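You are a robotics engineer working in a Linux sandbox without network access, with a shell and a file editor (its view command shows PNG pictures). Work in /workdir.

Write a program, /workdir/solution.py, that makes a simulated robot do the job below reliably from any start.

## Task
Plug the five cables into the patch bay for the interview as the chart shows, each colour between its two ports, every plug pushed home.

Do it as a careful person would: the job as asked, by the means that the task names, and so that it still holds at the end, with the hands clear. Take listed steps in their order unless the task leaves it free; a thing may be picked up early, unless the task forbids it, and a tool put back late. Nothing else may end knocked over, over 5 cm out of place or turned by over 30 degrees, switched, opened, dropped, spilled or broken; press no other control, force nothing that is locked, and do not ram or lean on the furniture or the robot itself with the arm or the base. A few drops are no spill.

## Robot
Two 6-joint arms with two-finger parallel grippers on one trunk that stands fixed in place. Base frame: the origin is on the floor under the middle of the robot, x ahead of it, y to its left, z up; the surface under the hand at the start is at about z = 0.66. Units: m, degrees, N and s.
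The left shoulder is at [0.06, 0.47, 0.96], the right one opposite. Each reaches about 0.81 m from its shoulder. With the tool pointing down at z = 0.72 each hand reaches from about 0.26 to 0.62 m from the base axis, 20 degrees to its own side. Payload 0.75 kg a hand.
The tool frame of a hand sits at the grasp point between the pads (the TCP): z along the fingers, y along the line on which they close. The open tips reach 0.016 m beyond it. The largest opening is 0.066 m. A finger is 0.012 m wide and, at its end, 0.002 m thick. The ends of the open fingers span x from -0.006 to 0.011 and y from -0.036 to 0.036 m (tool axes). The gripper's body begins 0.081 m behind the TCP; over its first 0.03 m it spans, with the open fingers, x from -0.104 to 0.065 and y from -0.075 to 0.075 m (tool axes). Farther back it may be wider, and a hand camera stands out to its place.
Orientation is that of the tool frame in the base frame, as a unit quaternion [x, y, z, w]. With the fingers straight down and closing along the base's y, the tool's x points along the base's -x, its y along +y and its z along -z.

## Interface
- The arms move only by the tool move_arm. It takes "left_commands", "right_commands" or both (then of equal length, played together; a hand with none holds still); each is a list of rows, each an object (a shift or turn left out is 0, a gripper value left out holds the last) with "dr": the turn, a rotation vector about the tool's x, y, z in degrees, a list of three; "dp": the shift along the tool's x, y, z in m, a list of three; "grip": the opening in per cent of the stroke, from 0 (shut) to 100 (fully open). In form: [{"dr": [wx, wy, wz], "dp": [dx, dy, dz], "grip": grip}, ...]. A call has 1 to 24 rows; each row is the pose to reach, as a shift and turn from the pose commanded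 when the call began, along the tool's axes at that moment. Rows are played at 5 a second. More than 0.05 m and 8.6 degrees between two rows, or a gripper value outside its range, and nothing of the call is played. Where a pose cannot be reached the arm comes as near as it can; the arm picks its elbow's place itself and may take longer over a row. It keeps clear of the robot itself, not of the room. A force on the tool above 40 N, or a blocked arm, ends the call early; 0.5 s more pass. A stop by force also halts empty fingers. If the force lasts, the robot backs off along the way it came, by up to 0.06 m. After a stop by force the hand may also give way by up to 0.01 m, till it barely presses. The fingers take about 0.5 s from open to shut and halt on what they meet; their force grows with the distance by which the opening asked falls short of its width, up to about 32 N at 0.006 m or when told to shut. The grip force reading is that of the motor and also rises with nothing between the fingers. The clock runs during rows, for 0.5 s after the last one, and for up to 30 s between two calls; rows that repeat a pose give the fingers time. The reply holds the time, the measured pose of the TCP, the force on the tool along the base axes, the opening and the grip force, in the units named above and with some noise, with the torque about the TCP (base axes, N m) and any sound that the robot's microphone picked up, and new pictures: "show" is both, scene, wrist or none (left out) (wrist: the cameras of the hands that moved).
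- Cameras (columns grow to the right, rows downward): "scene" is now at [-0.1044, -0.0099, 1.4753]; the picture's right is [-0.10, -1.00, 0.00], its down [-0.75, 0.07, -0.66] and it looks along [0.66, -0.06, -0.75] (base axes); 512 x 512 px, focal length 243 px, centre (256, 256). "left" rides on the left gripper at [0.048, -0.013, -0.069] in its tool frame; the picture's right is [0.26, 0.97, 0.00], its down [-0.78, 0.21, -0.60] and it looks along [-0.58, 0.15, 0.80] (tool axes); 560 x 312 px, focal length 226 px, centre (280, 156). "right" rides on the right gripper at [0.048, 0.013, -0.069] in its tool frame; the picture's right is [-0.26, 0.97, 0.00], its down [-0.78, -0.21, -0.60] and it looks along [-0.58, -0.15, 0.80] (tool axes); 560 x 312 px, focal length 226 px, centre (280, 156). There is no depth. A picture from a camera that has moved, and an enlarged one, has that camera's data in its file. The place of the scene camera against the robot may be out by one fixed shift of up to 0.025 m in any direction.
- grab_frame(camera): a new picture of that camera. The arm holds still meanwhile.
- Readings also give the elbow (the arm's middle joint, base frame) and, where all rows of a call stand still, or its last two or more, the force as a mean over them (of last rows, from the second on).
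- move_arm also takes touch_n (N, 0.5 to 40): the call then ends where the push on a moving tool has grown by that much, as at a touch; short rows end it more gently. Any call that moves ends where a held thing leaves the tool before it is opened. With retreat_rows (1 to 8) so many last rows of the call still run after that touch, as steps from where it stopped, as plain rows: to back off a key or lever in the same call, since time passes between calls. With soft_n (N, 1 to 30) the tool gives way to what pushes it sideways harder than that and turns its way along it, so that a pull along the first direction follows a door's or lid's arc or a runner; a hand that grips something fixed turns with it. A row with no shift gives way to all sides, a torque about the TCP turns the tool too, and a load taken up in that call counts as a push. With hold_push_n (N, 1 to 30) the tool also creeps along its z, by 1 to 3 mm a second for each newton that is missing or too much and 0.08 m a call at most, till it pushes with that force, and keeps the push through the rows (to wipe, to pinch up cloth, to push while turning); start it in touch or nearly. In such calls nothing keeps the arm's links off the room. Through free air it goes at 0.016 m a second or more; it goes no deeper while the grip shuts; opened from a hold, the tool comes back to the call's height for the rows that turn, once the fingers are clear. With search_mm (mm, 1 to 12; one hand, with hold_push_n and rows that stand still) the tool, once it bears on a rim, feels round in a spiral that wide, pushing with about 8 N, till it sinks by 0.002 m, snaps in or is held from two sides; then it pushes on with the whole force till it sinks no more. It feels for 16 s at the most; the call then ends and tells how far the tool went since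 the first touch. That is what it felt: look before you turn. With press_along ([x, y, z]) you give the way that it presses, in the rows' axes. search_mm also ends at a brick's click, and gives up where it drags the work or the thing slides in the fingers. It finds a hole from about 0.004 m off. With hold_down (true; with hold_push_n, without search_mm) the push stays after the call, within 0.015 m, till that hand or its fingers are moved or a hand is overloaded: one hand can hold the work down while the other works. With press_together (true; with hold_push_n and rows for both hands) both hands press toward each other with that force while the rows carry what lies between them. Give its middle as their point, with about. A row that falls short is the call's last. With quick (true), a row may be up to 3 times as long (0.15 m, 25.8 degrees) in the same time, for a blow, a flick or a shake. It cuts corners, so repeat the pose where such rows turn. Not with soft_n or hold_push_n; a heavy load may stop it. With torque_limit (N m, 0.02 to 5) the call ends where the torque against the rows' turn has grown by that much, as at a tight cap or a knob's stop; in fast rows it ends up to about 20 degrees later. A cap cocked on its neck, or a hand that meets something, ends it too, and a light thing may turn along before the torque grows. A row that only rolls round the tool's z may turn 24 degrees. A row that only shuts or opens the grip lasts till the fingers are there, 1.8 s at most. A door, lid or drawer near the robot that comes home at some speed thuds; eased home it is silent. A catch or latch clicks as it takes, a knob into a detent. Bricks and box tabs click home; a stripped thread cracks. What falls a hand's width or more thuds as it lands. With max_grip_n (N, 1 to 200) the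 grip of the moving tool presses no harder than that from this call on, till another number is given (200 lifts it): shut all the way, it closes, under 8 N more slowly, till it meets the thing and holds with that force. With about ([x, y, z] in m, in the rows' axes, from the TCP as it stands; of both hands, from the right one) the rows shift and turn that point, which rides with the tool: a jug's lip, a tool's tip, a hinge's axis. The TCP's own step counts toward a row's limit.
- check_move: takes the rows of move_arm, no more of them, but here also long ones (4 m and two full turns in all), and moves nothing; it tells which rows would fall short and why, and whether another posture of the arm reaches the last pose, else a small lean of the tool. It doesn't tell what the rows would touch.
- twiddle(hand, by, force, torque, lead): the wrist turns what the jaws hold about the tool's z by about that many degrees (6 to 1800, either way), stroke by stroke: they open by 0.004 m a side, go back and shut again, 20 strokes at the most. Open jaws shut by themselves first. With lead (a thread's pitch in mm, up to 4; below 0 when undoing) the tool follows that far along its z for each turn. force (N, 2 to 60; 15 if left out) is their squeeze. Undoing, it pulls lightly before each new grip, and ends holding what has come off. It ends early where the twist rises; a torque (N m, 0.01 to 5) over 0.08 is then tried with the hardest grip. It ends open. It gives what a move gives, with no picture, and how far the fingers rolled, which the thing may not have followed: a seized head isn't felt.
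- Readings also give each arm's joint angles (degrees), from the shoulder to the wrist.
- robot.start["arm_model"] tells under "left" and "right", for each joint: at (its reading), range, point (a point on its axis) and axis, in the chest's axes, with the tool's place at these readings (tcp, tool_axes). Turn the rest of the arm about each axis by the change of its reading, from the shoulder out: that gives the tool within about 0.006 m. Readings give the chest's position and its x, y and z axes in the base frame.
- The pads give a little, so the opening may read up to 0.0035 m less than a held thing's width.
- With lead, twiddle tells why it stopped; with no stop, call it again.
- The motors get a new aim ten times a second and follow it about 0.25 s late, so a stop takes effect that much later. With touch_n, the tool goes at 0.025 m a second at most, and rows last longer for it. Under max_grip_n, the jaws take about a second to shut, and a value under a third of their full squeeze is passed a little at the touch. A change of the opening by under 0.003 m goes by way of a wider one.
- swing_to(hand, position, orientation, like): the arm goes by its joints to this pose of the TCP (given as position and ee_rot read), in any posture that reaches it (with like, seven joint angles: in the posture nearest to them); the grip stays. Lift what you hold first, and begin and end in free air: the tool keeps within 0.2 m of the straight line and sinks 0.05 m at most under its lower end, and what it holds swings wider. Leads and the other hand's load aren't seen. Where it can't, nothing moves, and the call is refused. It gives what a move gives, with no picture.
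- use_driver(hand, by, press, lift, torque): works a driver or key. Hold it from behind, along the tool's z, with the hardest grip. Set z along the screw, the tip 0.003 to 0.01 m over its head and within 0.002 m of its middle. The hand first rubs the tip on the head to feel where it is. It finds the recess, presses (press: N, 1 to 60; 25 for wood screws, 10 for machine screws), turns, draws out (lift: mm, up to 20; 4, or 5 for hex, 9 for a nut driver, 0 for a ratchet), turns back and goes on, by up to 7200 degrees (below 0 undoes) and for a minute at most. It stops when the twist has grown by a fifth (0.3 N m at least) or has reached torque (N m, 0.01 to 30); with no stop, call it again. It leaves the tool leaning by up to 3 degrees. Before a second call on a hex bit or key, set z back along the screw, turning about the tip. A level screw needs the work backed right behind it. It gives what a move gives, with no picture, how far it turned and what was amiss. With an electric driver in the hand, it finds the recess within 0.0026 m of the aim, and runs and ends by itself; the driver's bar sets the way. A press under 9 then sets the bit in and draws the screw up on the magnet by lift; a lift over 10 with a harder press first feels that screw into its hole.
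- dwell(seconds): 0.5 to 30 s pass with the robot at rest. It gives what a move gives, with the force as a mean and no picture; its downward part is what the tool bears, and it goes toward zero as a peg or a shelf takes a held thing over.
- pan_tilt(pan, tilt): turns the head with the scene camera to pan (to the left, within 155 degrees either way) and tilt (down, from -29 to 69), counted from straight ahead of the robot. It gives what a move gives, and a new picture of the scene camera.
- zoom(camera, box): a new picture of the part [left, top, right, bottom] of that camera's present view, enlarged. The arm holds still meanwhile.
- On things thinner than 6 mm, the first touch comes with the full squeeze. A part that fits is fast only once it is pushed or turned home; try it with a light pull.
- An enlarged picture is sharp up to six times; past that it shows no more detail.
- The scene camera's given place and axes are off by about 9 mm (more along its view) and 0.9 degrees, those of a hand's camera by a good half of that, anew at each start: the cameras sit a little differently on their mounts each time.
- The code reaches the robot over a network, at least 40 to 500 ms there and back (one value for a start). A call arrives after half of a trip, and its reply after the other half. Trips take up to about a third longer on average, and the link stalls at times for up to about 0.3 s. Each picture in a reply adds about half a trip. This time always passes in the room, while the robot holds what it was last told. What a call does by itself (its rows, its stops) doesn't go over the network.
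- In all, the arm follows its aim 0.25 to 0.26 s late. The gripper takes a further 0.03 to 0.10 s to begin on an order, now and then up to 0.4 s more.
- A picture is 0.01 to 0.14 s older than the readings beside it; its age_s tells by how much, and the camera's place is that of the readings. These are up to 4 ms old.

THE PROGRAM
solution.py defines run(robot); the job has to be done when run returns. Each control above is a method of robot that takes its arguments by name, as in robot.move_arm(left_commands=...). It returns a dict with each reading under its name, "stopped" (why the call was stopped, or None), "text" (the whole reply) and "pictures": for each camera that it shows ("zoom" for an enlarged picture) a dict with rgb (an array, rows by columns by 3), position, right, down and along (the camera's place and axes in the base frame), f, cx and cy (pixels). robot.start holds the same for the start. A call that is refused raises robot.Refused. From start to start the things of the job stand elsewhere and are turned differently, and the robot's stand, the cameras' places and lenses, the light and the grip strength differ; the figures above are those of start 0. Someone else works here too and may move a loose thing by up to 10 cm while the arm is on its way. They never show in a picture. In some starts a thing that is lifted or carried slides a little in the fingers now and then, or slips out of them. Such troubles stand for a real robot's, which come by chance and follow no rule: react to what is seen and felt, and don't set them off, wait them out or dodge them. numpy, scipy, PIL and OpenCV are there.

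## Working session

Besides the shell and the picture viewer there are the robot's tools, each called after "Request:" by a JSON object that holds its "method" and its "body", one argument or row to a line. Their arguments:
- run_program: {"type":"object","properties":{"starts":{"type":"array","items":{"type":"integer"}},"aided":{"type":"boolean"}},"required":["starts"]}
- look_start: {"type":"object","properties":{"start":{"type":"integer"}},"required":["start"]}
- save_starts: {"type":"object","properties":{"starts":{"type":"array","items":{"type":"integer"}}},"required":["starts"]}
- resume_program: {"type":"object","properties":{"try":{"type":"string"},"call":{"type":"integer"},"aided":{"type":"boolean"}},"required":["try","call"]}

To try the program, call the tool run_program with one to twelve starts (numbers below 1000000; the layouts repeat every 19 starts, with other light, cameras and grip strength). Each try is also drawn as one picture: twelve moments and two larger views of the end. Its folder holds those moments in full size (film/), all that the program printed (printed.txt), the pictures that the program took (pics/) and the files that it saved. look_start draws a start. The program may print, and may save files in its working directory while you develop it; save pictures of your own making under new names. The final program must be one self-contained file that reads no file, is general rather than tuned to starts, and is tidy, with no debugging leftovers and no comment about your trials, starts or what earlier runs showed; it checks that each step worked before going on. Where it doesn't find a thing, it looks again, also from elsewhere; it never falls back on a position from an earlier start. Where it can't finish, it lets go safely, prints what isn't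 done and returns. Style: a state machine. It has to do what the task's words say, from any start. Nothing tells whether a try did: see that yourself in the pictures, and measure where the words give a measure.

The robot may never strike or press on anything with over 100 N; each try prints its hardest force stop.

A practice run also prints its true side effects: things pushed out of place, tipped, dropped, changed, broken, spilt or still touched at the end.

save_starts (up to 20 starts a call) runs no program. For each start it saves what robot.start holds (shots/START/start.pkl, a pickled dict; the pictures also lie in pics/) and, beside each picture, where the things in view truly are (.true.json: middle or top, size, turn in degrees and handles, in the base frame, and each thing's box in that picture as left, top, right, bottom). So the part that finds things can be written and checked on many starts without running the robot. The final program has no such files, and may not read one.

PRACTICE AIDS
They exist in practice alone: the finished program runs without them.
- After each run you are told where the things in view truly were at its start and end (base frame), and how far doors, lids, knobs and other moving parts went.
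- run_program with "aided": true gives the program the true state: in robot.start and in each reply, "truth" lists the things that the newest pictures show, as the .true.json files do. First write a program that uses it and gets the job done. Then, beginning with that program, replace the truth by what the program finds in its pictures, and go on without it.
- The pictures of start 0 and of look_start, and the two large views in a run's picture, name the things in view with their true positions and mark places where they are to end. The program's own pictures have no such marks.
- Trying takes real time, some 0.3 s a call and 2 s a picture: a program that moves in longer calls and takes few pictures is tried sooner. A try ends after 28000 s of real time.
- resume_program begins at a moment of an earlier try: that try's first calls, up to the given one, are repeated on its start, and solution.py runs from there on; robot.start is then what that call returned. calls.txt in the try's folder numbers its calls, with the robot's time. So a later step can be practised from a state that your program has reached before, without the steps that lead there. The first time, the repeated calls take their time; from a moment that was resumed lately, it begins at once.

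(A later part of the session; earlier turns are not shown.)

```bash
cd /workdir; cat src/a_arm.py src/c_hand.py
```

```text
from collections import Counter
from contextlib import suppress

import numpy as np
import cv2
from PIL import Image, ImageDraw, ImageFont
from scipy import ndimage, optimize
from scipy.spatial.transform import Rotation

X, Y, Z = np.eye(3)
DOWN = np.diag([-1.0, 1.0, -1.0])


def turn(axis, degrees):
    return Rotation.from_rotvec(np.radians(degrees) * np.asarray(axis, float)).as_matrix()


def rotvec(matrix):
    return Rotation.from_matrix(matrix).as_rotvec()


def rotmat(vector):
    return Rotation.from_rotvec(vector).as_matrix()


def unit(vector):
    return vector / np.linalg.norm(vector, axis=-1, keepdims=True)


def norm(vector):
    return float(np.linalg.norm(vector))


def attitude(yaw=0.0, roll=0.0, lean=0.0):
    """Tool axes for a plug that points along yaw, the fingers leaning toward its tip."""
    return turn(Z, yaw) @ turn(X, roll) @ turn(Y, -lean) @ DOWN


class Trouble(Exception):
    """A step did not work out."""


class Kinematics:
    """Forward and inverse kinematics of one arm's six moving joints."""

    JOINTS = [0, 1, 3, 4, 5, 6]

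    def __init__(self, start, side):
        model, chest = start["arm_model"][side], np.array(start["chest position"])
        self.home = np.radians(model["at"])[self.JOINTS]
        self.limits = np.radians(model["range"])[self.JOINTS]
        self.points = np.array(model["point"])[self.JOINTS] + chest
        self.axes = unit(np.array(model["axis"])[self.JOINTS])
        self.tcp = np.array(model["tcp"]) + chest
        self.tool = Rotation.from_matrix(np.array(model["tool_axes"]).T).as_matrix()

    def forward(self, q):
        """Position, axes and Jacobian of the tool."""
        R, t, axes, points = np.eye(3), np.zeros(3), [], []
        for axis, point, step in zip(self.axes, self.points, rotmat(self.axes * (q - self.home)[:, None])):
            axes.append(R @ axis)
            points.append(R @ point + t)
            R, t = R @ step, R @ (point - step @ point) + t
        p, axes = R @ self.tcp + t, np.array(axes)
        return p, R @ self.tool, np.vstack([np.cross(axes, p - np.array(points)).T, axes.T])

    def inverse(self, p, R, q, calm=0.0):
        """The joint angles next to q that reach the pose, or None.

        With calm, a nearly straight wrist gives up a little of the turn rather than spin the forearm.
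        """
        first, forearm = q[3], np.eye(6)[3] * calm
        scale = np.array([10, 10, 10, 1, 1, 1, 1])
        for _ in range(50):
            here, axes, J = self.forward(q)
            error = scale * np.r_[p - here, rotvec(R @ axes.T), calm * (first - q[3])]
            J = scale[:, None] * np.vstack([J, forearm])
            step = np.linalg.solve(J.T @ J + 1e-6 * np.eye(6), J.T @ error)
            if np.abs(step).max() < 1e-4:
                return q if norm(p - here) < 0.001 else None
            q = q + step * min(1.0, 0.5 / np.abs(step).max())
        return None

    def postures(self, p, R):
        """The postures that reach the pose with some room left at every joint."""
        for wrist in (1.0, -1.0, 0.4):
            q = self.inverse(p, R, np.r_[self.home[:3], 0.0, wrist, 0.0], calm=0.02)
            if q is not None and 0.35 < q[2] < np.pi:
                break
        else:
            return []
        found = []
        for twin in (q, q * [1, 1, 1, 1, -1, 1] + [0, 0, 0, np.pi, 0, np.pi]):
            twin = (twin + np.pi) % (2 * np.pi) - np.pi
            if np.all((twin > self.limits[:, 0] + 0.03) & (twin < self.limits[:, 1] - 0.03)):
                found.append(twin)
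        return found


class Arm:
    """One arm: its readings, the pose that it was last told, and its moves."""

    STIFFNESS = np.array([70.0, 150, 150, 35, 70, 8])
    # Friction and sag: how far a joint's command has to lead, either way, before the joint follows.
    SLACK = np.radians([[-0.12, -2.0, -0.82, -0.22, -0.24, -0.12], [0.12, -0.28, 0.08, 0.18, 0.2, 0.12]])

    def __init__(self, robot, side):
        self.robot, self.side = robot, side
        self.sign = 1 if side == "left" else -1
        self.kin = Kinematics(robot.start, side)
        self.learnt, self.heard_snap = np.zeros((2, 6)), False
        self.read(robot.start)
        self.aim, self.aim_axes = self.p.copy(), self.R.copy()

    def read(self, reply):
        self.reply = reply
        self.p = np.array(reply[self.side + "_position"])
        self.R = Rotation.from_quat(reply[self.side + "_ee_rot"]).as_matrix()
        self.q = np.radians(reply[self.side + "_joint angles"])[Kinematics.JOINTS]
        self.force = np.array(reply[self.side + "_ft_force"])
        self.width = reply[self.side + "_grip_width"]
        self.heard_snap |= "snap" in str(reply.get("heard"))

    def take_reply(self, reply, p, R):
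        """Notes where a call left the arm; tells whether it ran to its end."""
        self.read(reply)
        whole = not reply["stopped"] and "out of reach" not in reply["text"]
        self.aim, self.aim_axes = (p, R) if whole else (self.p.copy(), self.R.copy())
        trace(self, "stop", reply["stopped"] or "out of reach") if not whole else None
        if "left the tool" in (reply["stopped"] or ""):
            raise Trouble("the plug slipped out of the fingers")
        return whole

    def play(self, poses, grip=None, **options):
        """Sends the poses as rows."""
        for first in range(0, len(poses), 24):
            part = poses[first:first + 24]
            rows = [{"dp": (self.aim_axes.T @ (p - self.aim)).tolist(),
                     "dr": np.degrees(rotvec(self.aim_axes.T @ R)).tolist()} for p, R in part]
            if grip is not None:
                rows[0]["grip"] = float(np.clip(100 * grip / 0.066, 0, 100))
            if not self.take_reply(self.robot.move_arm(**{self.side + "_commands": rows}, **options), *part[-1]):
                return False
        return True

    def steps_to(self, p, R, step):
        twist = rotvec(R @ self.aim_axes.T)
        count = int(max(1, np.ceil(norm(p - self.aim) / step), np.ceil(np.degrees(norm(twist)) / 5)))
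        return [(self.aim + (p - self.aim) * k / count, rotmat(twist * k / count) @ self.aim_axes)
                for k in range(1, count + 1)]

    def shift(self, offset, step=0.02, **options):
        return self.play(self.steps_to(self.aim + offset, self.aim_axes, step), **options)

    def set_grip(self, width):
        return self.play([(self.aim, self.aim_axes)], grip=width)

    def rise(self, height):
        """Lifts the hand with the wrist as it is, which keeps a nearly straight wrist from spinning."""
        q, poses = self.q.copy(), []
        p0, R0, _ = self.kin.forward(q)
        count = int(np.ceil(height / 0.012))
        for _ in range(count):
            q[:3] += np.linalg.lstsq(self.kin.forward(q)[2][:3, :3], Z * height / count, rcond=0.05)[0]
            p, R, _ = self.kin.forward(q)
            poses.append((self.aim + p - p0, R @ R0.T @ self.aim_axes))
        return self.play(poses)

    def postures(self, p, R, flip_cost=0.0):
        """The postures for the pose, the handiest first."""
        cost = lambda q: np.abs(q - self.q)[3:].sum() + 1.5 * abs(q[3]) + flip_cost * (q[4] * self.q[4] < 0)
        return sorted(self.kin.postures(p, R), key=cost)

    def swing(self, p, R, q):
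        """Goes by the joints to the pose, in the posture q."""
        reply = self.robot.swing_to(hand=self.side, position=p.tolist(), like=np.degrees(np.insert(q, 2, 0)).tolist(),
                                    orientation=Rotation.from_matrix(R).as_quat().tolist())
        self.learnt[:] = 0
        return self.take_reply(reply, p, R)

    def can_glide(self, q):
        """Whether the wrist stays bent all the way to that posture."""
        return q[4] * self.q[4] > 0 and min(abs(q[4]), abs(self.q[4])) > np.radians(11)

    def glide(self, p, R, q):
        """Goes to the pose in rows along which all joints turn evenly."""
        poses = [self.kin.forward(between)[:2] for between in np.linspace(self.q, q, 21)]
        length = max(max(norm(b[0] - a[0]) / 0.028, np.degrees(norm(rotvec(b[1] @ a[1].T))) / 6) for a, b in zip(poses, poses[1:]))
        count = int(np.ceil(max(20 * length, np.degrees(np.abs(q - self.q).max()) / 8, 2)))
        self.learnt[:] = 0
        return self.play([self.kin.forward(between)[:2] for between in np.linspace(self.q, q, count + 1)[1:-1]] + [(p, R)])

    def posed(self, change):
        """The reading that a change of the joints would bring, and the Jacobian there."""
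        (p0, R0, _), (p, R, J) = self.kin.forward(self.q), self.kin.forward(self.q + change)
        return self.p + p - p0, R @ R0.T @ self.R, J

    def joints_to(self, p, R):
        """The small change of the joints that takes the tool from its reading to the pose."""
        scale, change = np.array([10, 10, 10, 1, 1, 1]), np.zeros(6)
        for _ in range(3):
            here, axes, J = self.posed(change)
            J, error = scale[:, None] * J, scale * np.r_[p - here, rotvec(R @ axes.T)]
            change += np.linalg.solve(J.T @ J + 3e-4 * np.eye(6), J.T @ error - 3e-4 * change)
        return change

    def slack(self):
        """The joints' slack; that of the shoulder grows with the reach."""
        reach = norm((self.p - self.kin.points[0])[:2])
        return self.SLACK * [1, reach / 0.5, 1, 1, 1, 1] + self.learnt

    def command_for(self, p, R, push=np.zeros(3), trim=0.0):
        """The command that takes up each joint's slack and brings the reading to the pose, or pushes that hard."""
        wanted, lead = self.joints_to(p, R), self.joints_to(self.aim, self.aim_axes)
        give = self.kin.forward(self.q)[2][:3].T @ push / self.STIFFNESS + trim
        there, axes, _ = self.posed(np.clip(lead - give + 12 * wanted, *self.slack()) + give)
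        return p + there - self.p, axes @ self.R.T @ R

    def steer(self, p, R, step=0.01, **options):
        """One move through free air toward the pose; the slack is learnt from how the joints follow."""
        before = self.q
        if not self.play(self.steps_to(*self.command_for(p, R), step), **options):
            return False
        lead, moved = self.joints_to(self.aim, self.aim_axes), self.q - before
        beyond, ways = lead - self.slack(), np.array([[-1], [1]])
        told = (ways * moved > np.radians(0.25)) | (ways * beyond > 0)
        self.learnt = np.clip(self.learnt + 0.3 * told * beyond, -0.01, 0.01)
        return True

    def settle(self, p, R, within, tries=3, **options):
        """Steers till the reading is that near to the pose."""
        for _ in range(tries):
            if not self.steer(p, R, **options):
                return False
            trace(self, "settle", (self.p - p) * 1000, np.degrees(rotvec(self.R @ R.T)))
            if norm(self.p - p) < within and norm(rotvec(self.R @ R.T)) < 12 * within:
                break
        return True


# ---------------------------------------------------------------- the hands and the room

CABLE_REACH, WALL_MARGIN = 0.42, 0.012
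TRUNK_FRONT, TRUNK_TOP = 0.145, 0.865


class Grip:
    """A way to hold a plug: by its barrel, its pin or its cable, the hand rolled about it and leaning along it."""

    # For each part: where it is gripped, the opening before and the widths after, and the rolls and leans worth trying.
    PARTS = {"barrel": (-0.001, 0.026, (0.009, 0.016), (0, 8, -8), (32, 28, 36, 24, 40, 21)),
             "pin": (0.033, 0.018, (0.003, 0.008), (0, 12, -12, 24, -24), (5, 15, 23, 30, 36, -8, -20)),
             "cable": (0.0, 0.022, (0.0, 0.011), (0,), (5, 18, -10, 30))}

    def __init__(self, part, roll, lean, lying):
        self.part, self.roll, self.lean = part, roll, lean
        self.station, self.opening, self.widths = self.PARTS[part][:3]
        self.axes, self.depth = attitude(0, roll, lean), 0.009
        if lying:
            corner = FINGER_HALF * abs(self.axes[2, 0]) + (self.opening / 2 + FINGER_THICK) * abs(self.axes[2, 1])
            self.depth = FINGER_TIP - (0.0078 - corner) / abs(self.axes[2, 2])

    def pose(self, plug, gap=0.0):
        R = frame_along(plug.R[:, 0]) @ self.axes
        return plug.p + self.station * plug.R[:, 0] - (self.depth + gap) * R[:, 2], R

    def lookouts(self, plug):
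        """Poses from which the camera has the barrel in the part of its picture that the fingers leave free."""
        for distance, aside, upright in ((0.16, 0.0, 0), (0.12, 0.0, 0), (0.14, 0.0, 25), (0.2, 0.02, 0), (0.12, -0.02, 25)):
            R = self.pose(plug)[1] @ turn(Y, upright)
            yield plug.p + R @ [0.3 * distance - 0.028, aside, -distance], R

    def held(self):
        """Where this grip leaves the plug in the tool's frame."""
        axis = self.axes.T @ X
        return self.depth * Z - self.station * axis, axis


class Room:
    """What the hands have to keep clear of."""

    def __init__(self):
        self.bay, self.wall, self.filled = None, np.inf, set()

    def port(self, index):
        return self.bay.p + self.bay.R @ port_place(index)

    def clearance(self, p, R, width):
        sections = [(0.005, width / 2 + 0.002, 0.016), (0.008, width / 2 + 0.009, 0.0), (0.011, width / 2 + 0.015, -0.015),
                    (0.016, width / 2 + 0.038, -0.036), (0.016, width / 2 + 0.055, -0.05),
                    (0.025, 0.075, -0.081), (0.04, 0.04, -0.2), (0.045, 0.045, -0.28)]
        points = [(a * x, b * y, z) for x, y, z in sections for a in (-1, 1) for b in (-1, 1)]
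        points += [(x, b * 0.033, z) for x, z in ((-0.104, -0.081), (-0.104, -0.111), (0.075, -0.06)) for b in (-1, 1)]
        points = np.array(points) @ R.T + p
        gaps = [self.wall - points[:, 0].max(), points[8:, 2].min() - DESK - 0.005, 0.74 - np.abs(points[:, 1]).max(),
                np.maximum(points[:, 0] - TRUNK_FRONT, points[:, 2] - TRUNK_TOP).min()]
        if self.bay is not None:
            local = (points - self.bay.p) @ self.bay.R
            over = np.abs(local - X * BAY_DEPTH / 2) - [BAY_DEPTH / 2, BAY_WIDTH / 2, BAY_TOP]
            gaps.append(over.max(1)[0 if p[2] < self.bay.p[2] + BAY_TOP else 8:].min())
            for index in self.filled:
                gaps.append((np.abs(local - port_place(index) + [0.025, 0, 0.02]) - [0.025, 0.0075, 0.0275]).max(1).min())
        return min(gaps)


class Hand(Arm):
    """An arm with its camera and the plug that it holds."""

    def __init__(self, robot, side, room):
        super().__init__(robot, side)
        self.room = room
        self.first_view = View(robot.start["pictures"][side], hand=(self.p, self.R, self.width))
        self.mount = np.zeros(3)
        self.home = np.array([0.40, 0.47 * self.sign, 0.94])
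        self.grip = self.centre = self.axis = self.tether = None

    def look(self, point=None, times=2.3):
        """A picture, or an enlarged one round the point. The arm settles on after a move, so its pose is renewed from the camera's."""
        first, (p, R, _) = self.first_view, self.first_view.hand
        if point is None:
            picture = self.robot.grab_frame(camera=self.side)["pictures"][self.side]
        else:
            box = first.box_round(p + R @ ((point - self.p) @ self.R - self.mount), times)
            picture = self.robot.zoom(camera=self.side, box=box)["pictures"]["zoom"]
        view = View(picture)
        turned = view.axes @ first.axes.T
        self.p, self.R = view.origin + turned @ (p - first.origin), turned @ R
        view.origin, view.hand = view.origin + self.R @ self.mount, (self.p, self.R, self.width)
        return view

    def calibrate(self):
        """Finds how the camera sits on the hand from the fingertips in its picture."""
        self.set_grip(0.028)
        for lean in (0, 50, 25):
            self.travel(self.home, attitude(0, 0, lean))
            offset, quality = fit_fingertips(self.look())
            trace(self, "mount", offset * 1000, quality)
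            if quality > 0.6:
                self.mount = self.mount + offset
                return
        raise Trouble("the %s camera does not show its fingertips" % self.side)

    def free_way(self, start, end):
        """Whether the way between two postures keeps clear of the room and leaves a held cable slack."""
        poses = [self.kin.forward(q)[:2] for q in np.linspace(start, end, 14)]
        gaps = [self.room.clearance(p, R, self.width) for p, R in poses]
        if self.holds() and self.tether is not None:
            spans = [norm(p - self.tether) for p, _ in poses]
            if max(spans) > max(CABLE_REACH, norm(self.p - self.tether) + 0.02):
                return False
        return min(gaps) > min(0.03, gaps[0] - 0.003, gaps[-1] - 0.003)

    def move(self, p, R, q, splits=2):
        """One leg of a long move; tells whether the arm got there. A plug is carried in rows, whose way is known."""
        try:
            whole = self.glide(p, R, q) if self.holds() and self.can_glide(q) else self.swing(p, R, q)
        except self.robot.Refused as refusal:
            trace(self, "refused", np.degrees(self.q), np.degrees(q), str(refusal)[:110], str(refusal)[110:220])
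            if not self.can_glide(q):
                half = (self.q + q) / 2
                return splits > 0 and self.move(*self.kin.forward(half)[:2], half, splits - 1) and self.move(p, R, q, splits - 1)
            whole = self.glide(p, R, q)
        if not whole:
            self.shift(0.03 * unit((self.home - [0.06, 0, 0] - self.p) * [1, 0, 1]))
            raise Trouble("the %s arm was stopped on its way" % self.side)
        return True

    def travel(self, p, R, like=None):
        """A long move, by way of a higher pose where the direct way is not free."""
        ends = self.postures(p, R, 3.0 * self.holds())
        if like is not None:
            ends = sorted(ends, key=lambda q: norm(q - like))[:1]
        lift = np.array([-0.04, 0, 0.08])
        here, there = (self.p + lift, self.R), (p + lift, R)
        middle = (self.p + p) / 2 * [0, 1, 0] + [0.38, 0, 0.87], attitude(0, 0, 10)
        detours = [[], [there], [here], [middle], [here, there], [here, middle, there]]
        for detour in detours if self.holds() else detours + [[(self.home, DOWN)]]:
            for end in ends:
                postures = [min(self.kin.postures(*pose), key=lambda q: norm(q - (self.q if pose is here else end)), default=None)
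                            for pose in detour] + [end]
                if any(q is None for q in postures) or not all(map(self.free_way, [self.q] + postures, postures)):
                    continue
                trace(self, "travel", len(detour), p, np.degrees(end))
                if all(self.move(*pose, q) for pose, q in zip(detour + [(p, R)], postures)):
                    return
        raise Trouble("the %s arm finds no free way" % self.side)

    def parked(self):
        return norm(self.p - self.home) < 0.03

    def park(self):
        if not self.parked():
            self.travel(self.home, DOWN)

    def sight(self, colour, plug, shift, twist):
        """The plug near where it was thought to be, seen between the open fingers."""
        view = self.look(plug.p)
        covered = view.finger_mask(margin=0.0005)
        for spread, tries in ((1, 25), (2, 80)):
            seen = fit_plug(view, colour, Fit.guess(plug.p, plug.R, spread * shift, spread * twist), covered, tries)
            trace(self, "sight", (seen.p - plug.p) * 1000, np.degrees(seen.R[:, 0] - plug.R[:, 0]), seen.coloured, seen.met.mean(), seen.fill, plug=(colour, seen))
            if seen.coloured > 25 and seen.met.mean() > 0.35 and seen.fill > FILL:
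                return seen
        raise Trouble("the %s plug is not where it was" % colour)

    def find_offered(self, colour, guess, grip):
        """The plug that the other hand holds out; the two hands' readings differ by some centimetres."""
        p, R = grip.pose(guess, 0.11)
        for offset in ([-0.018, 0, 0], [-0.045, 0, -0.01], [0.01, 0.025, -0.02], [-0.02, -0.03, -0.03]):
            self.travel(p + R @ offset, R)
            view = self.look(guess.p, 1.5)
            plug = spot_offered(view, colour, guess, view.finger_mask())
            if plug is not None:
                return plug
        raise Trouble("the %s hand does not see the plug that is held out" % self.side)

    def grasp(self, colour, plug, grip, shortfall=0.005):
        """Closes in on the plug from a little way off, looking again at each step, and grips it."""
        for gap, shift, twist in ((0.022, 0.008, 6), (0.007, 0.004, 3), (0.0, 0.003, 3)):
            plug = self.sight(colour, plug, shift, twist)
            self.settle(*grip.pose(plug, gap), 0.002 if gap else 0.0015, 2, touch_n=18)
        if (grip.pose(plug)[0] - self.p) @ self.R[:, 2] > shortfall:
            raise Trouble("something is in the fingers' way to the %s plug" % colour)
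        self.set_grip(0.0)
        trace(self, "gripped", self.width, self.force, (grip.pose(plug)[0] - self.p) @ self.R * 1000)
        if not grip.widths[0] < self.width < grip.widths[1]:
            self.set_grip(grip.opening)
            raise Trouble("the fingers did not close on the %s plug" % colour)
        self.grip, (self.centre, self.axis) = grip, grip.held()

    def pinch_cable(self, colour, spot, grip):
        """Comes down over the cable, looking again on the way, till the fingertips touch, and shuts them."""
        for gap, within in ((0.035, 0.045), (0.02, 0.015)):
            seen = [found for found in spot_cable(self.look(), colour) if found.R[:, 0] @ spot.R[:, 0] > 0.85]
            seen = min(seen, key=lambda found: norm(found.p - spot.p), default=None)
            trace(self, "cable", None if seen is None else (seen.p - spot.p) * 1000)
            if seen is None or norm(seen.p - spot.p) > within:
                raise Trouble("the %s cable is not where it was" % colour)
            spot = Fit(spot.p + seen.R[:, 1] * ((seen.p - spot.p) @ seen.R[:, 1]), spot.R, None)
            self.settle(*grip.pose(spot, gap), 0.003, 2, touch_n=15)
        self.steer(*grip.pose(spot, -0.02), step=0.005, touch_n=9)
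        self.set_grip(0.0)
        trace(self, "pinched", self.width, self.p, self.force)
        if self.width > grip.widths[1]:
            raise Trouble("the fingers did not close on the %s cable" % colour)

    def holds(self):
        return self.grip is not None and self.grip.widths[0] < self.width < self.grip.widths[1]

    def see_held(self, colour):
        """Measures how the plug sits in the fingers; returns the picture."""
        by_pin, fits = self.grip.part == "pin", []
        view = self.look(self.p + self.R @ (self.centre + (0 if by_pin else 0.012) * self.axis), 1.6 if by_pin else 2.3)
        covered = view.finger_mask((-self.sign,), 0.0003)
        for slide, swing, tries in ((0.002, 3, 6), (0.005, 8, 20), (0.01, 20, 60)):
            prior = Fit.guess(self.p + self.R @ self.centre, frame_along(self.R @ self.axis),
                              (slide, 0.0015 if by_pin else slide / 5, slide), (4, swing, 4) if by_pin else (0.8, swing, 0.8), self.R)
            fits.append(fit_plug(view, colour, prior, covered, tries))
            seen = max(fits, key=lambda fit: (fit.coloured + fit.met.sum()) * min(fit.fill, 0.85) - 4 * fits.index(fit))
            if seen.coloured > 38 and seen.fill > 0.85 and seen.met.mean() > 0.7:
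                break
        trace(self, "held", (seen.p - self.p) @ self.R * 1000, self.lean(), np.degrees((seen.R[:, 0] @ self.R - self.axis)), fits.index(seen), seen.coloured, seen.met.mean(), seen.fill, plug=(colour, seen))
        if not self.holds() or seen.coloured < 22 or seen.fill < 0.5:
            raise Trouble("the %s plug is not in the fingers as it should be" % colour)
        self.centre, self.axis = (seen.p - self.p) @ self.R, seen.R[:, 0] @ self.R
        return view

    def lean(self):
        return np.degrees(np.arctan2(self.axis[2], -self.axis[0]))

    def carrying(self, centre, axes, roll):
        """The pose that brings the held plug's barrel to centre, its tip along the first of the axes."""
        R = axes @ attitude(0, roll, self.lean())
        R = rotmat(np.cross(R @ self.axis, axes[:, 0])) @ R
        return centre - R @ self.centre, R

    def let_go(self, back):
        """Opens the fingers and draws them back along themselves."""
        opening, self.grip = self.grip.opening - 0.002 if self.grip else max(self.width, 0.018), None
        self.set_grip(opening)
        for share in (0.3, 0.7):
            self.steer(self.p - share * back * self.R[:, 2], self.R, step=0.015)
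```

```bash
cd /workdir; cat src/d_port.py src/e_chart.py src/x_dev.py
```

```text
# ---------------------------------------------------------------- plugging in

def port_roll(hand, index, lean):
    """The least roll toward its own side with which the hand can push a plug into the port, or None."""
    bay, port = hand.room.bay, hand.room.port(index)
    for roll in -hand.sign * np.array([0, 10, 18, 25]):
        R = bay.R @ attitude(0, roll, lean)
        postures = [hand.kin.postures(port + bay.R @ place, R) for place in ([-0.01, 0, 0.008], [-0.08, 0, 0.008])]
        if all(found and found[0][2] > np.radians(42) and abs(found[0][4]) > np.radians(14) for found in postures):
            return roll
    return None


class Docking:
    """Brings a hand to a port. The hand's readings are some degrees off, so its camera relates it to the bay."""

    DEPTH, MOST_FORCE = PIN_TIP - SEATED, 14.0

    def __init__(self, hand, index, roll):
        self.hand, self.index, self.roll = hand, index, roll
        self.ways = hand.room.bay.R
        self.anchor = self.place = self.seen_axes = None

    def note(self, bay):
        hand = self.hand
        self.anchor, self.place, self.seen_axes = hand.p, (hand.p - bay.p) @ bay.R, bay.R

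    def hand_place(self):
        """The tool's place in the bay's frame."""
        return self.place + (self.hand.p - self.anchor) @ self.ways

    def seen_at(self, point):
        """Where the hand's camera would now see a point of the bay's frame."""
        return self.hand.p + self.seen_axes @ (point - self.hand_place())

    def tip(self):
        """The plug's tip from the port, and the plug's axis, in the bay's frame."""
        hand = self.hand
        axes = self.seen_axes.T @ hand.R
        return self.hand_place() + axes @ (hand.centre + PIN_TIP * hand.axis) - port_place(self.index), axes @ hand.axis

    def pose(self, tip):
        """The reading at which the plug points into the bay with its tip there."""
        place, axes = self.hand.carrying(port_place(self.index) + tip - PIN_TIP * X, np.eye(3), self.roll)
        return self.anchor + self.ways @ (place - self.place), self.seen_axes @ axes

    def covered(self, view):
        """Where the fingers and the plug between them cover the picture."""
        hand, mask = self.hand, view.finger_mask()
        return mask | plug_mask(view, hand.p + hand.R @ hand.centre, hand.R @ hand.axis) if hand.holds() else mask

    def survey(self, lean):
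        """Finds the bay from above, a little toward its middle, where the ports can be told apart; returns its place."""
        hand, room = self.hand, self.hand.room
        for ahead, share, height in ((-0.095, 0.7, 0.12), (-0.125, 0.45, 0.115), (-0.065, 0.45, 0.145), (-0.11, 1.0, 0.14)):
            place = [ahead, share * port_place(self.index)[1], height]
            hand.travel(room.bay.p + self.ways @ place, self.ways @ attitude(0, self.roll, lean))
            view = hand.look()
            prior, pivot = Fit.guess(hand.p, self.ways, 0.016, 4.5), (hand.p - room.bay.p) @ self.ways
            bay = search_bay(view, prior, self.covered(view), room.filled, 50, (16, 12, 10, 8, 6, 4, 3, 2), pivot)
            trace(hand, "bay", (bay.p - room.bay.p) * 1000, np.degrees(rotvec(bay.R)), bay.met.sum(), bay.met.mean(), bay.margin)
            if bay.met.sum() > 150 and bay.met.mean() > 0.5 and bay.margin > 40:
                self.note(bay)
                return hand.p - self.ways @ self.place
        raise Trouble("the %s camera does not find the bay" % hand.side)

    def follow(self, view, shift, twist):
        """Takes the bay's pose anew from a picture; returns how many edges bore it out."""
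        hand, covered = self.hand, self.covered(view)
        for index in hand.room.filled:
            covered |= plug_mask(view, self.seen_at(port_place(index) - SEATED * X), self.seen_axes[:, 0])
        port = self.seen_at(port_place(self.index))
        prior = Fit.guess(port, self.seen_axes, shift, twist)
        reaches = np.maximum(1.5, view.scale(port) * np.r_[min(2 * shift, 0.005), np.geomspace(min(1.4 * shift, 0.0035), 0.0005, 5)])
        outline = bay_outline(view, covered, port_place(self.index), hand.room.filled)
        fits = [fit_edges(view, bay_image(view), outline, prior, reaches, 0.8, start) for start in prior.scatter(6 + int(6000 * shift))]
        seen = max(fits, key=lambda fit: np.sum(1.5 * fit.met - 0.5))
        trace(hand, "follow", (seen.p - port) * 1000, np.degrees(rotvec(seen.R @ prior.R.T)), seen.met.sum(), seen.met.mean())
        if seen.met.sum() < 8 or seen.met.mean() < 0.45:
            return 0
        self.note(Fit(seen.p - seen.R @ port_place(self.index), seen.R, seen.doubt))
        return seen.met.sum()

    def window(self, view):
        """The place for the tip, a little before the port, from which the camera sees its ring between the fingers."""
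        hand, covered = self.hand, self.covered(view)
        ring = np.array([turn(X, degrees) @ Y for degrees in range(0, 360, 15)]) * (RING_RADIUS + 0.003)

        def merit(tip):
            place, axes = hand.carrying(tip - PIN_TIP * X, np.eye(3), self.roll)
            return view.shows(hand.p + (ring - place) @ axes @ hand.R.T, covered).mean() - 15 * norm(tip[1:])

        return max((np.array([-18, y, z]) / 1000 for y in range(-14, 15, 2) for z in range(-10, 11, 2)), key=merit)

    def come_down(self):
        hand = self.hand
        hand.travel(*self.pose(np.array([-0.03, 0, 0.05])), hand.q)
        if not self.follow(hand.look(), 0.005, 1.2):
            raise Trouble("the bay is not where it was")

    def find_port(self, colour, doubted):
        """Looks at the port from its line; where that leaves a doubt, also from where its whole ring shows."""
        hand, tip = self.hand, -0.018 * X
        for attempt in range(4):
            hand.settle(*self.pose(tip), 0.002, 2, step=0.012)
            view = hand.see_held(colour)
            if self.follow(view, 0.004, 0.4) > 14 and (attempt > 0 or not doubted):
                hand.settle(*self.pose(-0.011 * X), 0.004, 2, step=0.004)
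                return
            tip = self.window(view)
            trace(hand, "window", tip * 1000)
        raise Trouble("the %s camera does not find the port" % hand.side)

    def line_up(self, colour):
        """Nudges the hand till the camera shows the tip right before the hole."""
        hand = self.hand
        for _ in range(4):
            for _ in range(6):
                hand.steer(*self.pose(-0.0045 * X), step=0.004)
                trace(hand, "creep", self.tip()[0] * 1000)
                if norm(self.tip()[0][1:]) < 0.0009:
                    break
            seen = self.follow(hand.see_held(colour), 0.001, 0.2)
            tip, axis = self.tip()
            trace(hand, "lined", tip * 1000, np.degrees(axis[1:]), seen, port=(colour, self.index))
            if norm(tip[1:]) < 0.0014 and norm(axis[1:]) < 0.045:
                return
        raise Trouble("the %s plug does not line up with its port" % colour)

    def enter(self):
        """Feeds the pin in along its line, too gently to do harm where the tip meets the panel; returns its depth."""
        hand, force, stalls = self.hand, 0.0, 0
        depth = self.tip()[0][0]
        while depth < 0.015 and stalls < 4:
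            command = hand.command_for(*self.pose(X * max(depth + 0.003, 0.001)), force * self.ways[:, 0])
            whole = hand.play(hand.steps_to(*command, 0.003))
            before, depth = depth, self.tip()[0][0]
            trace(hand, "push", force, self.tip()[0] * 1000, hand.force, hand.reply.get("heard", ""))
            stalls = 4 if not whole else stalls + 1 if depth - before < 0.0012 else 0
            if stalls:
                force = min(force + 1.5, 3)
        return depth

    def stray(self):
        """The change of the joints that brings the hand back to within the hole's play of its line."""
        hand = self.hand
        p, R = self.pose(self.tip()[0][0] * X)
        shift, twist = p - hand.p, rotvec(R @ hand.R.T)
        shift, twist = shift - np.clip(shift, -0.0005, 0.0005), twist - np.clip(twist, -0.006, 0.006)
        return hand.joints_to(hand.p + shift, rotmat(twist) @ hand.R)

    def twisted(self, degrees):
        """The reading with the plug a little deeper and turned about itself."""
        hand = self.hand
        centre, twist = hand.p + hand.R @ hand.centre, turn(hand.R @ hand.axis, degrees)
        return centre + twist @ (hand.p - centre) + 0.001 * self.ways[:, 0], twist @ hand.R

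    def press_home(self):
        """Presses on with a growing force till the plug snaps home, twisting it to and fro where it sticks."""
        hand, force, stalls, trim = self.hand, 4.0, 0, np.zeros(6)
        depth = self.tip()[0][0]
        while not hand.heard_snap and depth < self.DEPTH + 0.002 and (stalls < 3 or force < self.MOST_FORCE):
            if stalls:
                force = min(force + 2, self.MOST_FORCE)
            stray = self.stray()
            trim = np.clip(trim + 0.5 * stray, -0.015, 0.015)
            commands = [hand.command_for(*self.twisted(degrees), force * self.ways[:, 0], stray + trim)
                        for degrees in ((0, 3, 6, 3, 0, -3, -6, -3, 0) if stalls else (0,))]
            trace(hand, "trim", np.degrees(stray), np.degrees(trim), np.degrees(self.tip()[1][1:]))
            whole = hand.play(hand.steps_to(*commands[0], 0.003) + commands[1:])
            before, depth = depth, self.tip()[0][0]
            trace(hand, "push", force, self.tip()[0] * 1000, hand.force, hand.reply.get("heard", ""))
            if not whole:
                break
            stalls = stalls + 1 if depth - before < 0.001 else 0

    def push(self):
        """Pushes the plug in and eases off; returns how deep the tip went and whether the plug snapped home."""
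        hand = self.hand
        hand.heard_snap = False
        if self.enter() > 0.007:
            self.press_home()
        depth = self.tip()[0][0]
        hand.play(hand.steps_to(*hand.command_for(hand.p, hand.R), 0.004))
        return depth, hand.heard_snap


# ---------------------------------------------------------------- the chart

# The labels on the bay, from left to right: six outputs, then six inputs.
LABELS = ("AUX", "MIX", "MUSIC", "CALLER", "GUEST", "HOST", "TRACK 1", "TRACK 2", "TRACK 3", "TRACK 4", "PHONES", "SPEAKER")
LETTER_HEIGHT = 20


def word_shape(ink, stretch=1.0):
    """The ink, cut to its bounds and brought to the common letter height."""
    rows, columns = np.flatnonzero((ink > 0.5).mean(1) > 0.03), np.flatnonzero((ink > 0.5).any(0))
    if len(rows) < 5 or len(columns) < 5:
        raise Trouble("a name is missing on the chart")
    ink = ink[rows[0]:rows[-1] + 1, columns[0]:columns[-1] + 1]
    size = (round(stretch * LETTER_HEIGHT * ink.shape[1] / ink.shape[0]), LETTER_HEIGHT)
    return cv2.GaussianBlur(np.pad(cv2.resize(ink, size, interpolation=cv2.INTER_AREA), ((0, 0), (3, 3))), (0, 0), 0.9)


def printed_word(text):
    """The label in bold sans-serif letters; the figure 1 gets a foot."""
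    paper, font = Image.new("L", (600, 120)), ImageFont.load_default(64)
    pen, text = ImageDraw.Draw(paper), text.replace(" ", "  ")
    pen.text((20, 90), text, 255, font, anchor="ls", stroke_width=1, stroke_fill=255)
    if text.endswith("1"):
        stem = paper.getbbox()[2] - 4
        pen.rectangle((stem - 13, 84, stem + 13, 90), 255)
    return word_shape(np.asarray(paper, np.float32) / 255, 1.17)


def word_distance(first, second):
    """How unlike two words are, either being stretched here and there to match the other."""
    cost = np.sum((first.T[:, None] - second.T[None]) ** 2, axis=2)
    total = np.full(np.add(cost.shape, 2), np.inf)
    total[1, 1] = 0
    for row in range(len(cost)):
        ways = total[row + 1, 1:-1], total[row + 1, :-2] + cost[row] + 0.3, total[row, 1:-1] + cost[row] + 0.3
        total[row + 2, 2:] = cost[row] + np.min(ways, axis=0)
    return total[-1, -1] / max(cost.shape)


def written_word(view, end, way, side):
    """The word beside one end of a cable's symbol."""
    across, up = np.meshgrid(np.linspace(0.03, 1.08, 300)[::side] * side, np.linspace(0.15, -0.11, 75))
    light = sample(view.rgb.max(2), view.project(end + across[..., None] * way + up[..., None] * np.cross(way, X)))
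    dark = 1 - light / np.percentile(light, 80)
    ink = np.clip(dark / max(np.percentile(dark, 97), 0.3), 0, 1).astype(np.float32)
    labels, _ = ndimage.label(ink > 0.5)
    letters = [k + 1 for k, box in enumerate(ndimage.find_objects(labels))
               if 24 < box[0].stop - box[0].start < 55 and ink[box].max() > 0.8 and 0 < box[0].start and box[0].stop < 75]
    return word_shape(ink * ndimage.binary_dilation(np.isin(labels, letters), iterations=3))


def read_chart(view, wall):
    """The colour of the cable for each port that the chart on the wall names."""
    sideways, height = np.meshgrid(np.arange(0.5, -0.6, -0.001), np.arange(1.2, DESK + 0.05, -0.001))
    places = np.stack([np.full_like(height, wall), sideways, height], -1)
    pixels, words, distances = view.project(places), [printed_word(label) for label in LABELS], ([], [])
    for colour in COLOURS:
        painted = sample(colour_mask(view, colour).astype(np.float32), pixels) * view.holds(pixels) > 0.5
        labels, count = ndimage.label(ndimage.maximum_filter(painted, (9, 131)))
        marks = [places[painted & (labels == k + 1)] for k in range(count)]
        marks = [mark for mark in marks if 0.08 < np.ptp(mark[:, 1]) < 0.22 and np.ptp(mark[:, 2]) < 0.04]
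        if not marks:
            raise Trouble("the chart does not show the %s cable" % colour)
        mark = max(marks, key=len)
        line = np.polyfit(mark[:, 1], mark[:, 2], 1)
        left, right = (np.array([wall, y, np.polyval(line, y)]) for y in (mark[:, 1].max(), mark[:, 1].min()))
        for table, end, side, choice in zip(distances, (left, right), (-1, 1), (words[:6], words[6:])):
            written = written_word(view, end, right - left, side)
            table.append([word_distance(written, word) for word in choice])
    chart = {}
    for first, table in zip((0, 6), map(np.array, distances)):
        rows, ports = optimize.linear_sum_assignment(table)
        trace(None, "chart", table[rows, ports], np.sort(table, 1)[:, 1] - table[rows, ports], ports)
        if table[rows, ports].max() > 1.0:
            raise Trouble("a name on the chart is not legible")
        chart.update(zip((first + ports).tolist(), COLOURS))
    return chart


import pickle as _pickle
LOG=[]; _last={}
def _fmt(x):
    if isinstance(x,np.ndarray): return '['+' '.join(('%.3f' if np.abs(x).max()<1.0001 else '%.1f')%v for v in x.ravel())+']'
    if isinstance(x,(float,np.floating)): return '%.4g'%x
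    if isinstance(x,list): return '['+' '.join(_fmt(v) for v in x)+']'
    return str(x)[:110]
def trace(hand,tag,*values,plug=None,port=None):
    extra=''; tr=_last.get('truth') or []
    col=(plug or port or [None])[0]; tp=[t for t in tr if col and t['name']==col+' jack plug']
    if tp and hand is not None:
        t=min(tp,key=lambda t:norm(np.array(t['centre'])-hand.p)); c=np.array(t['centre'])
        if plug: extra=' | true-seen '+_fmt((c-plug[1].p-0.01*plug[1].R[:,0])*1000)
        bay=[b for b in tr if b['name']=='patch bay']
        if bay: _last['bay']=bay[0]
        if port and 'bay' in _last:
            b=_last['bay']; Rb=turn(Z,b['yaw']+90); hole=np.array(b['centre'])+Rb@(port_place(port[1])+[-0.08,0,0.001]); yaw=(t['yaw']+180)%180-90
            extra=' | true mid '+_fmt((c+0.035*X-hole)*1000)+' yaw %d tilt %d'%(yaw,t['tilt']-90)+' bay '+_fmt(np.array(b['centre']))
    line='%.0f #%d %s %s %s%s'%(_last.get('t',0),_last.get('n',0),hand.side[0] if hand else '-',tag,' '.join(_fmt(v) for v in values),extra)
    print(line); LOG.append(dict(trace=line))
class _Spy:
    def __init__(s,robot): s.r=robot; s.start=robot.start; s.Refused=robot.Refused; LOG.append(dict(start=robot.start))
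    def __getattr__(s,name):
        def call(**k):
            r=getattr(s.r,name)(**k); _last['n']=_last.get('n',0)+1
            if 't' in r: _last['t']=r['t']
            if r.get('truth'): _last['truth']=r['truth']
            LOG.append(dict(n=_last['n'],call=name,args=k,r=r)); return r
        return call
_run=run
def run(robot):
    try: _run(_Spy(robot))
    except Exception:
        import traceback; print(traceback.format_exc())
    finally: _pickle.dump(LOG,open('log.pkl','wb')); print('\n'*30+' '*3000)
```

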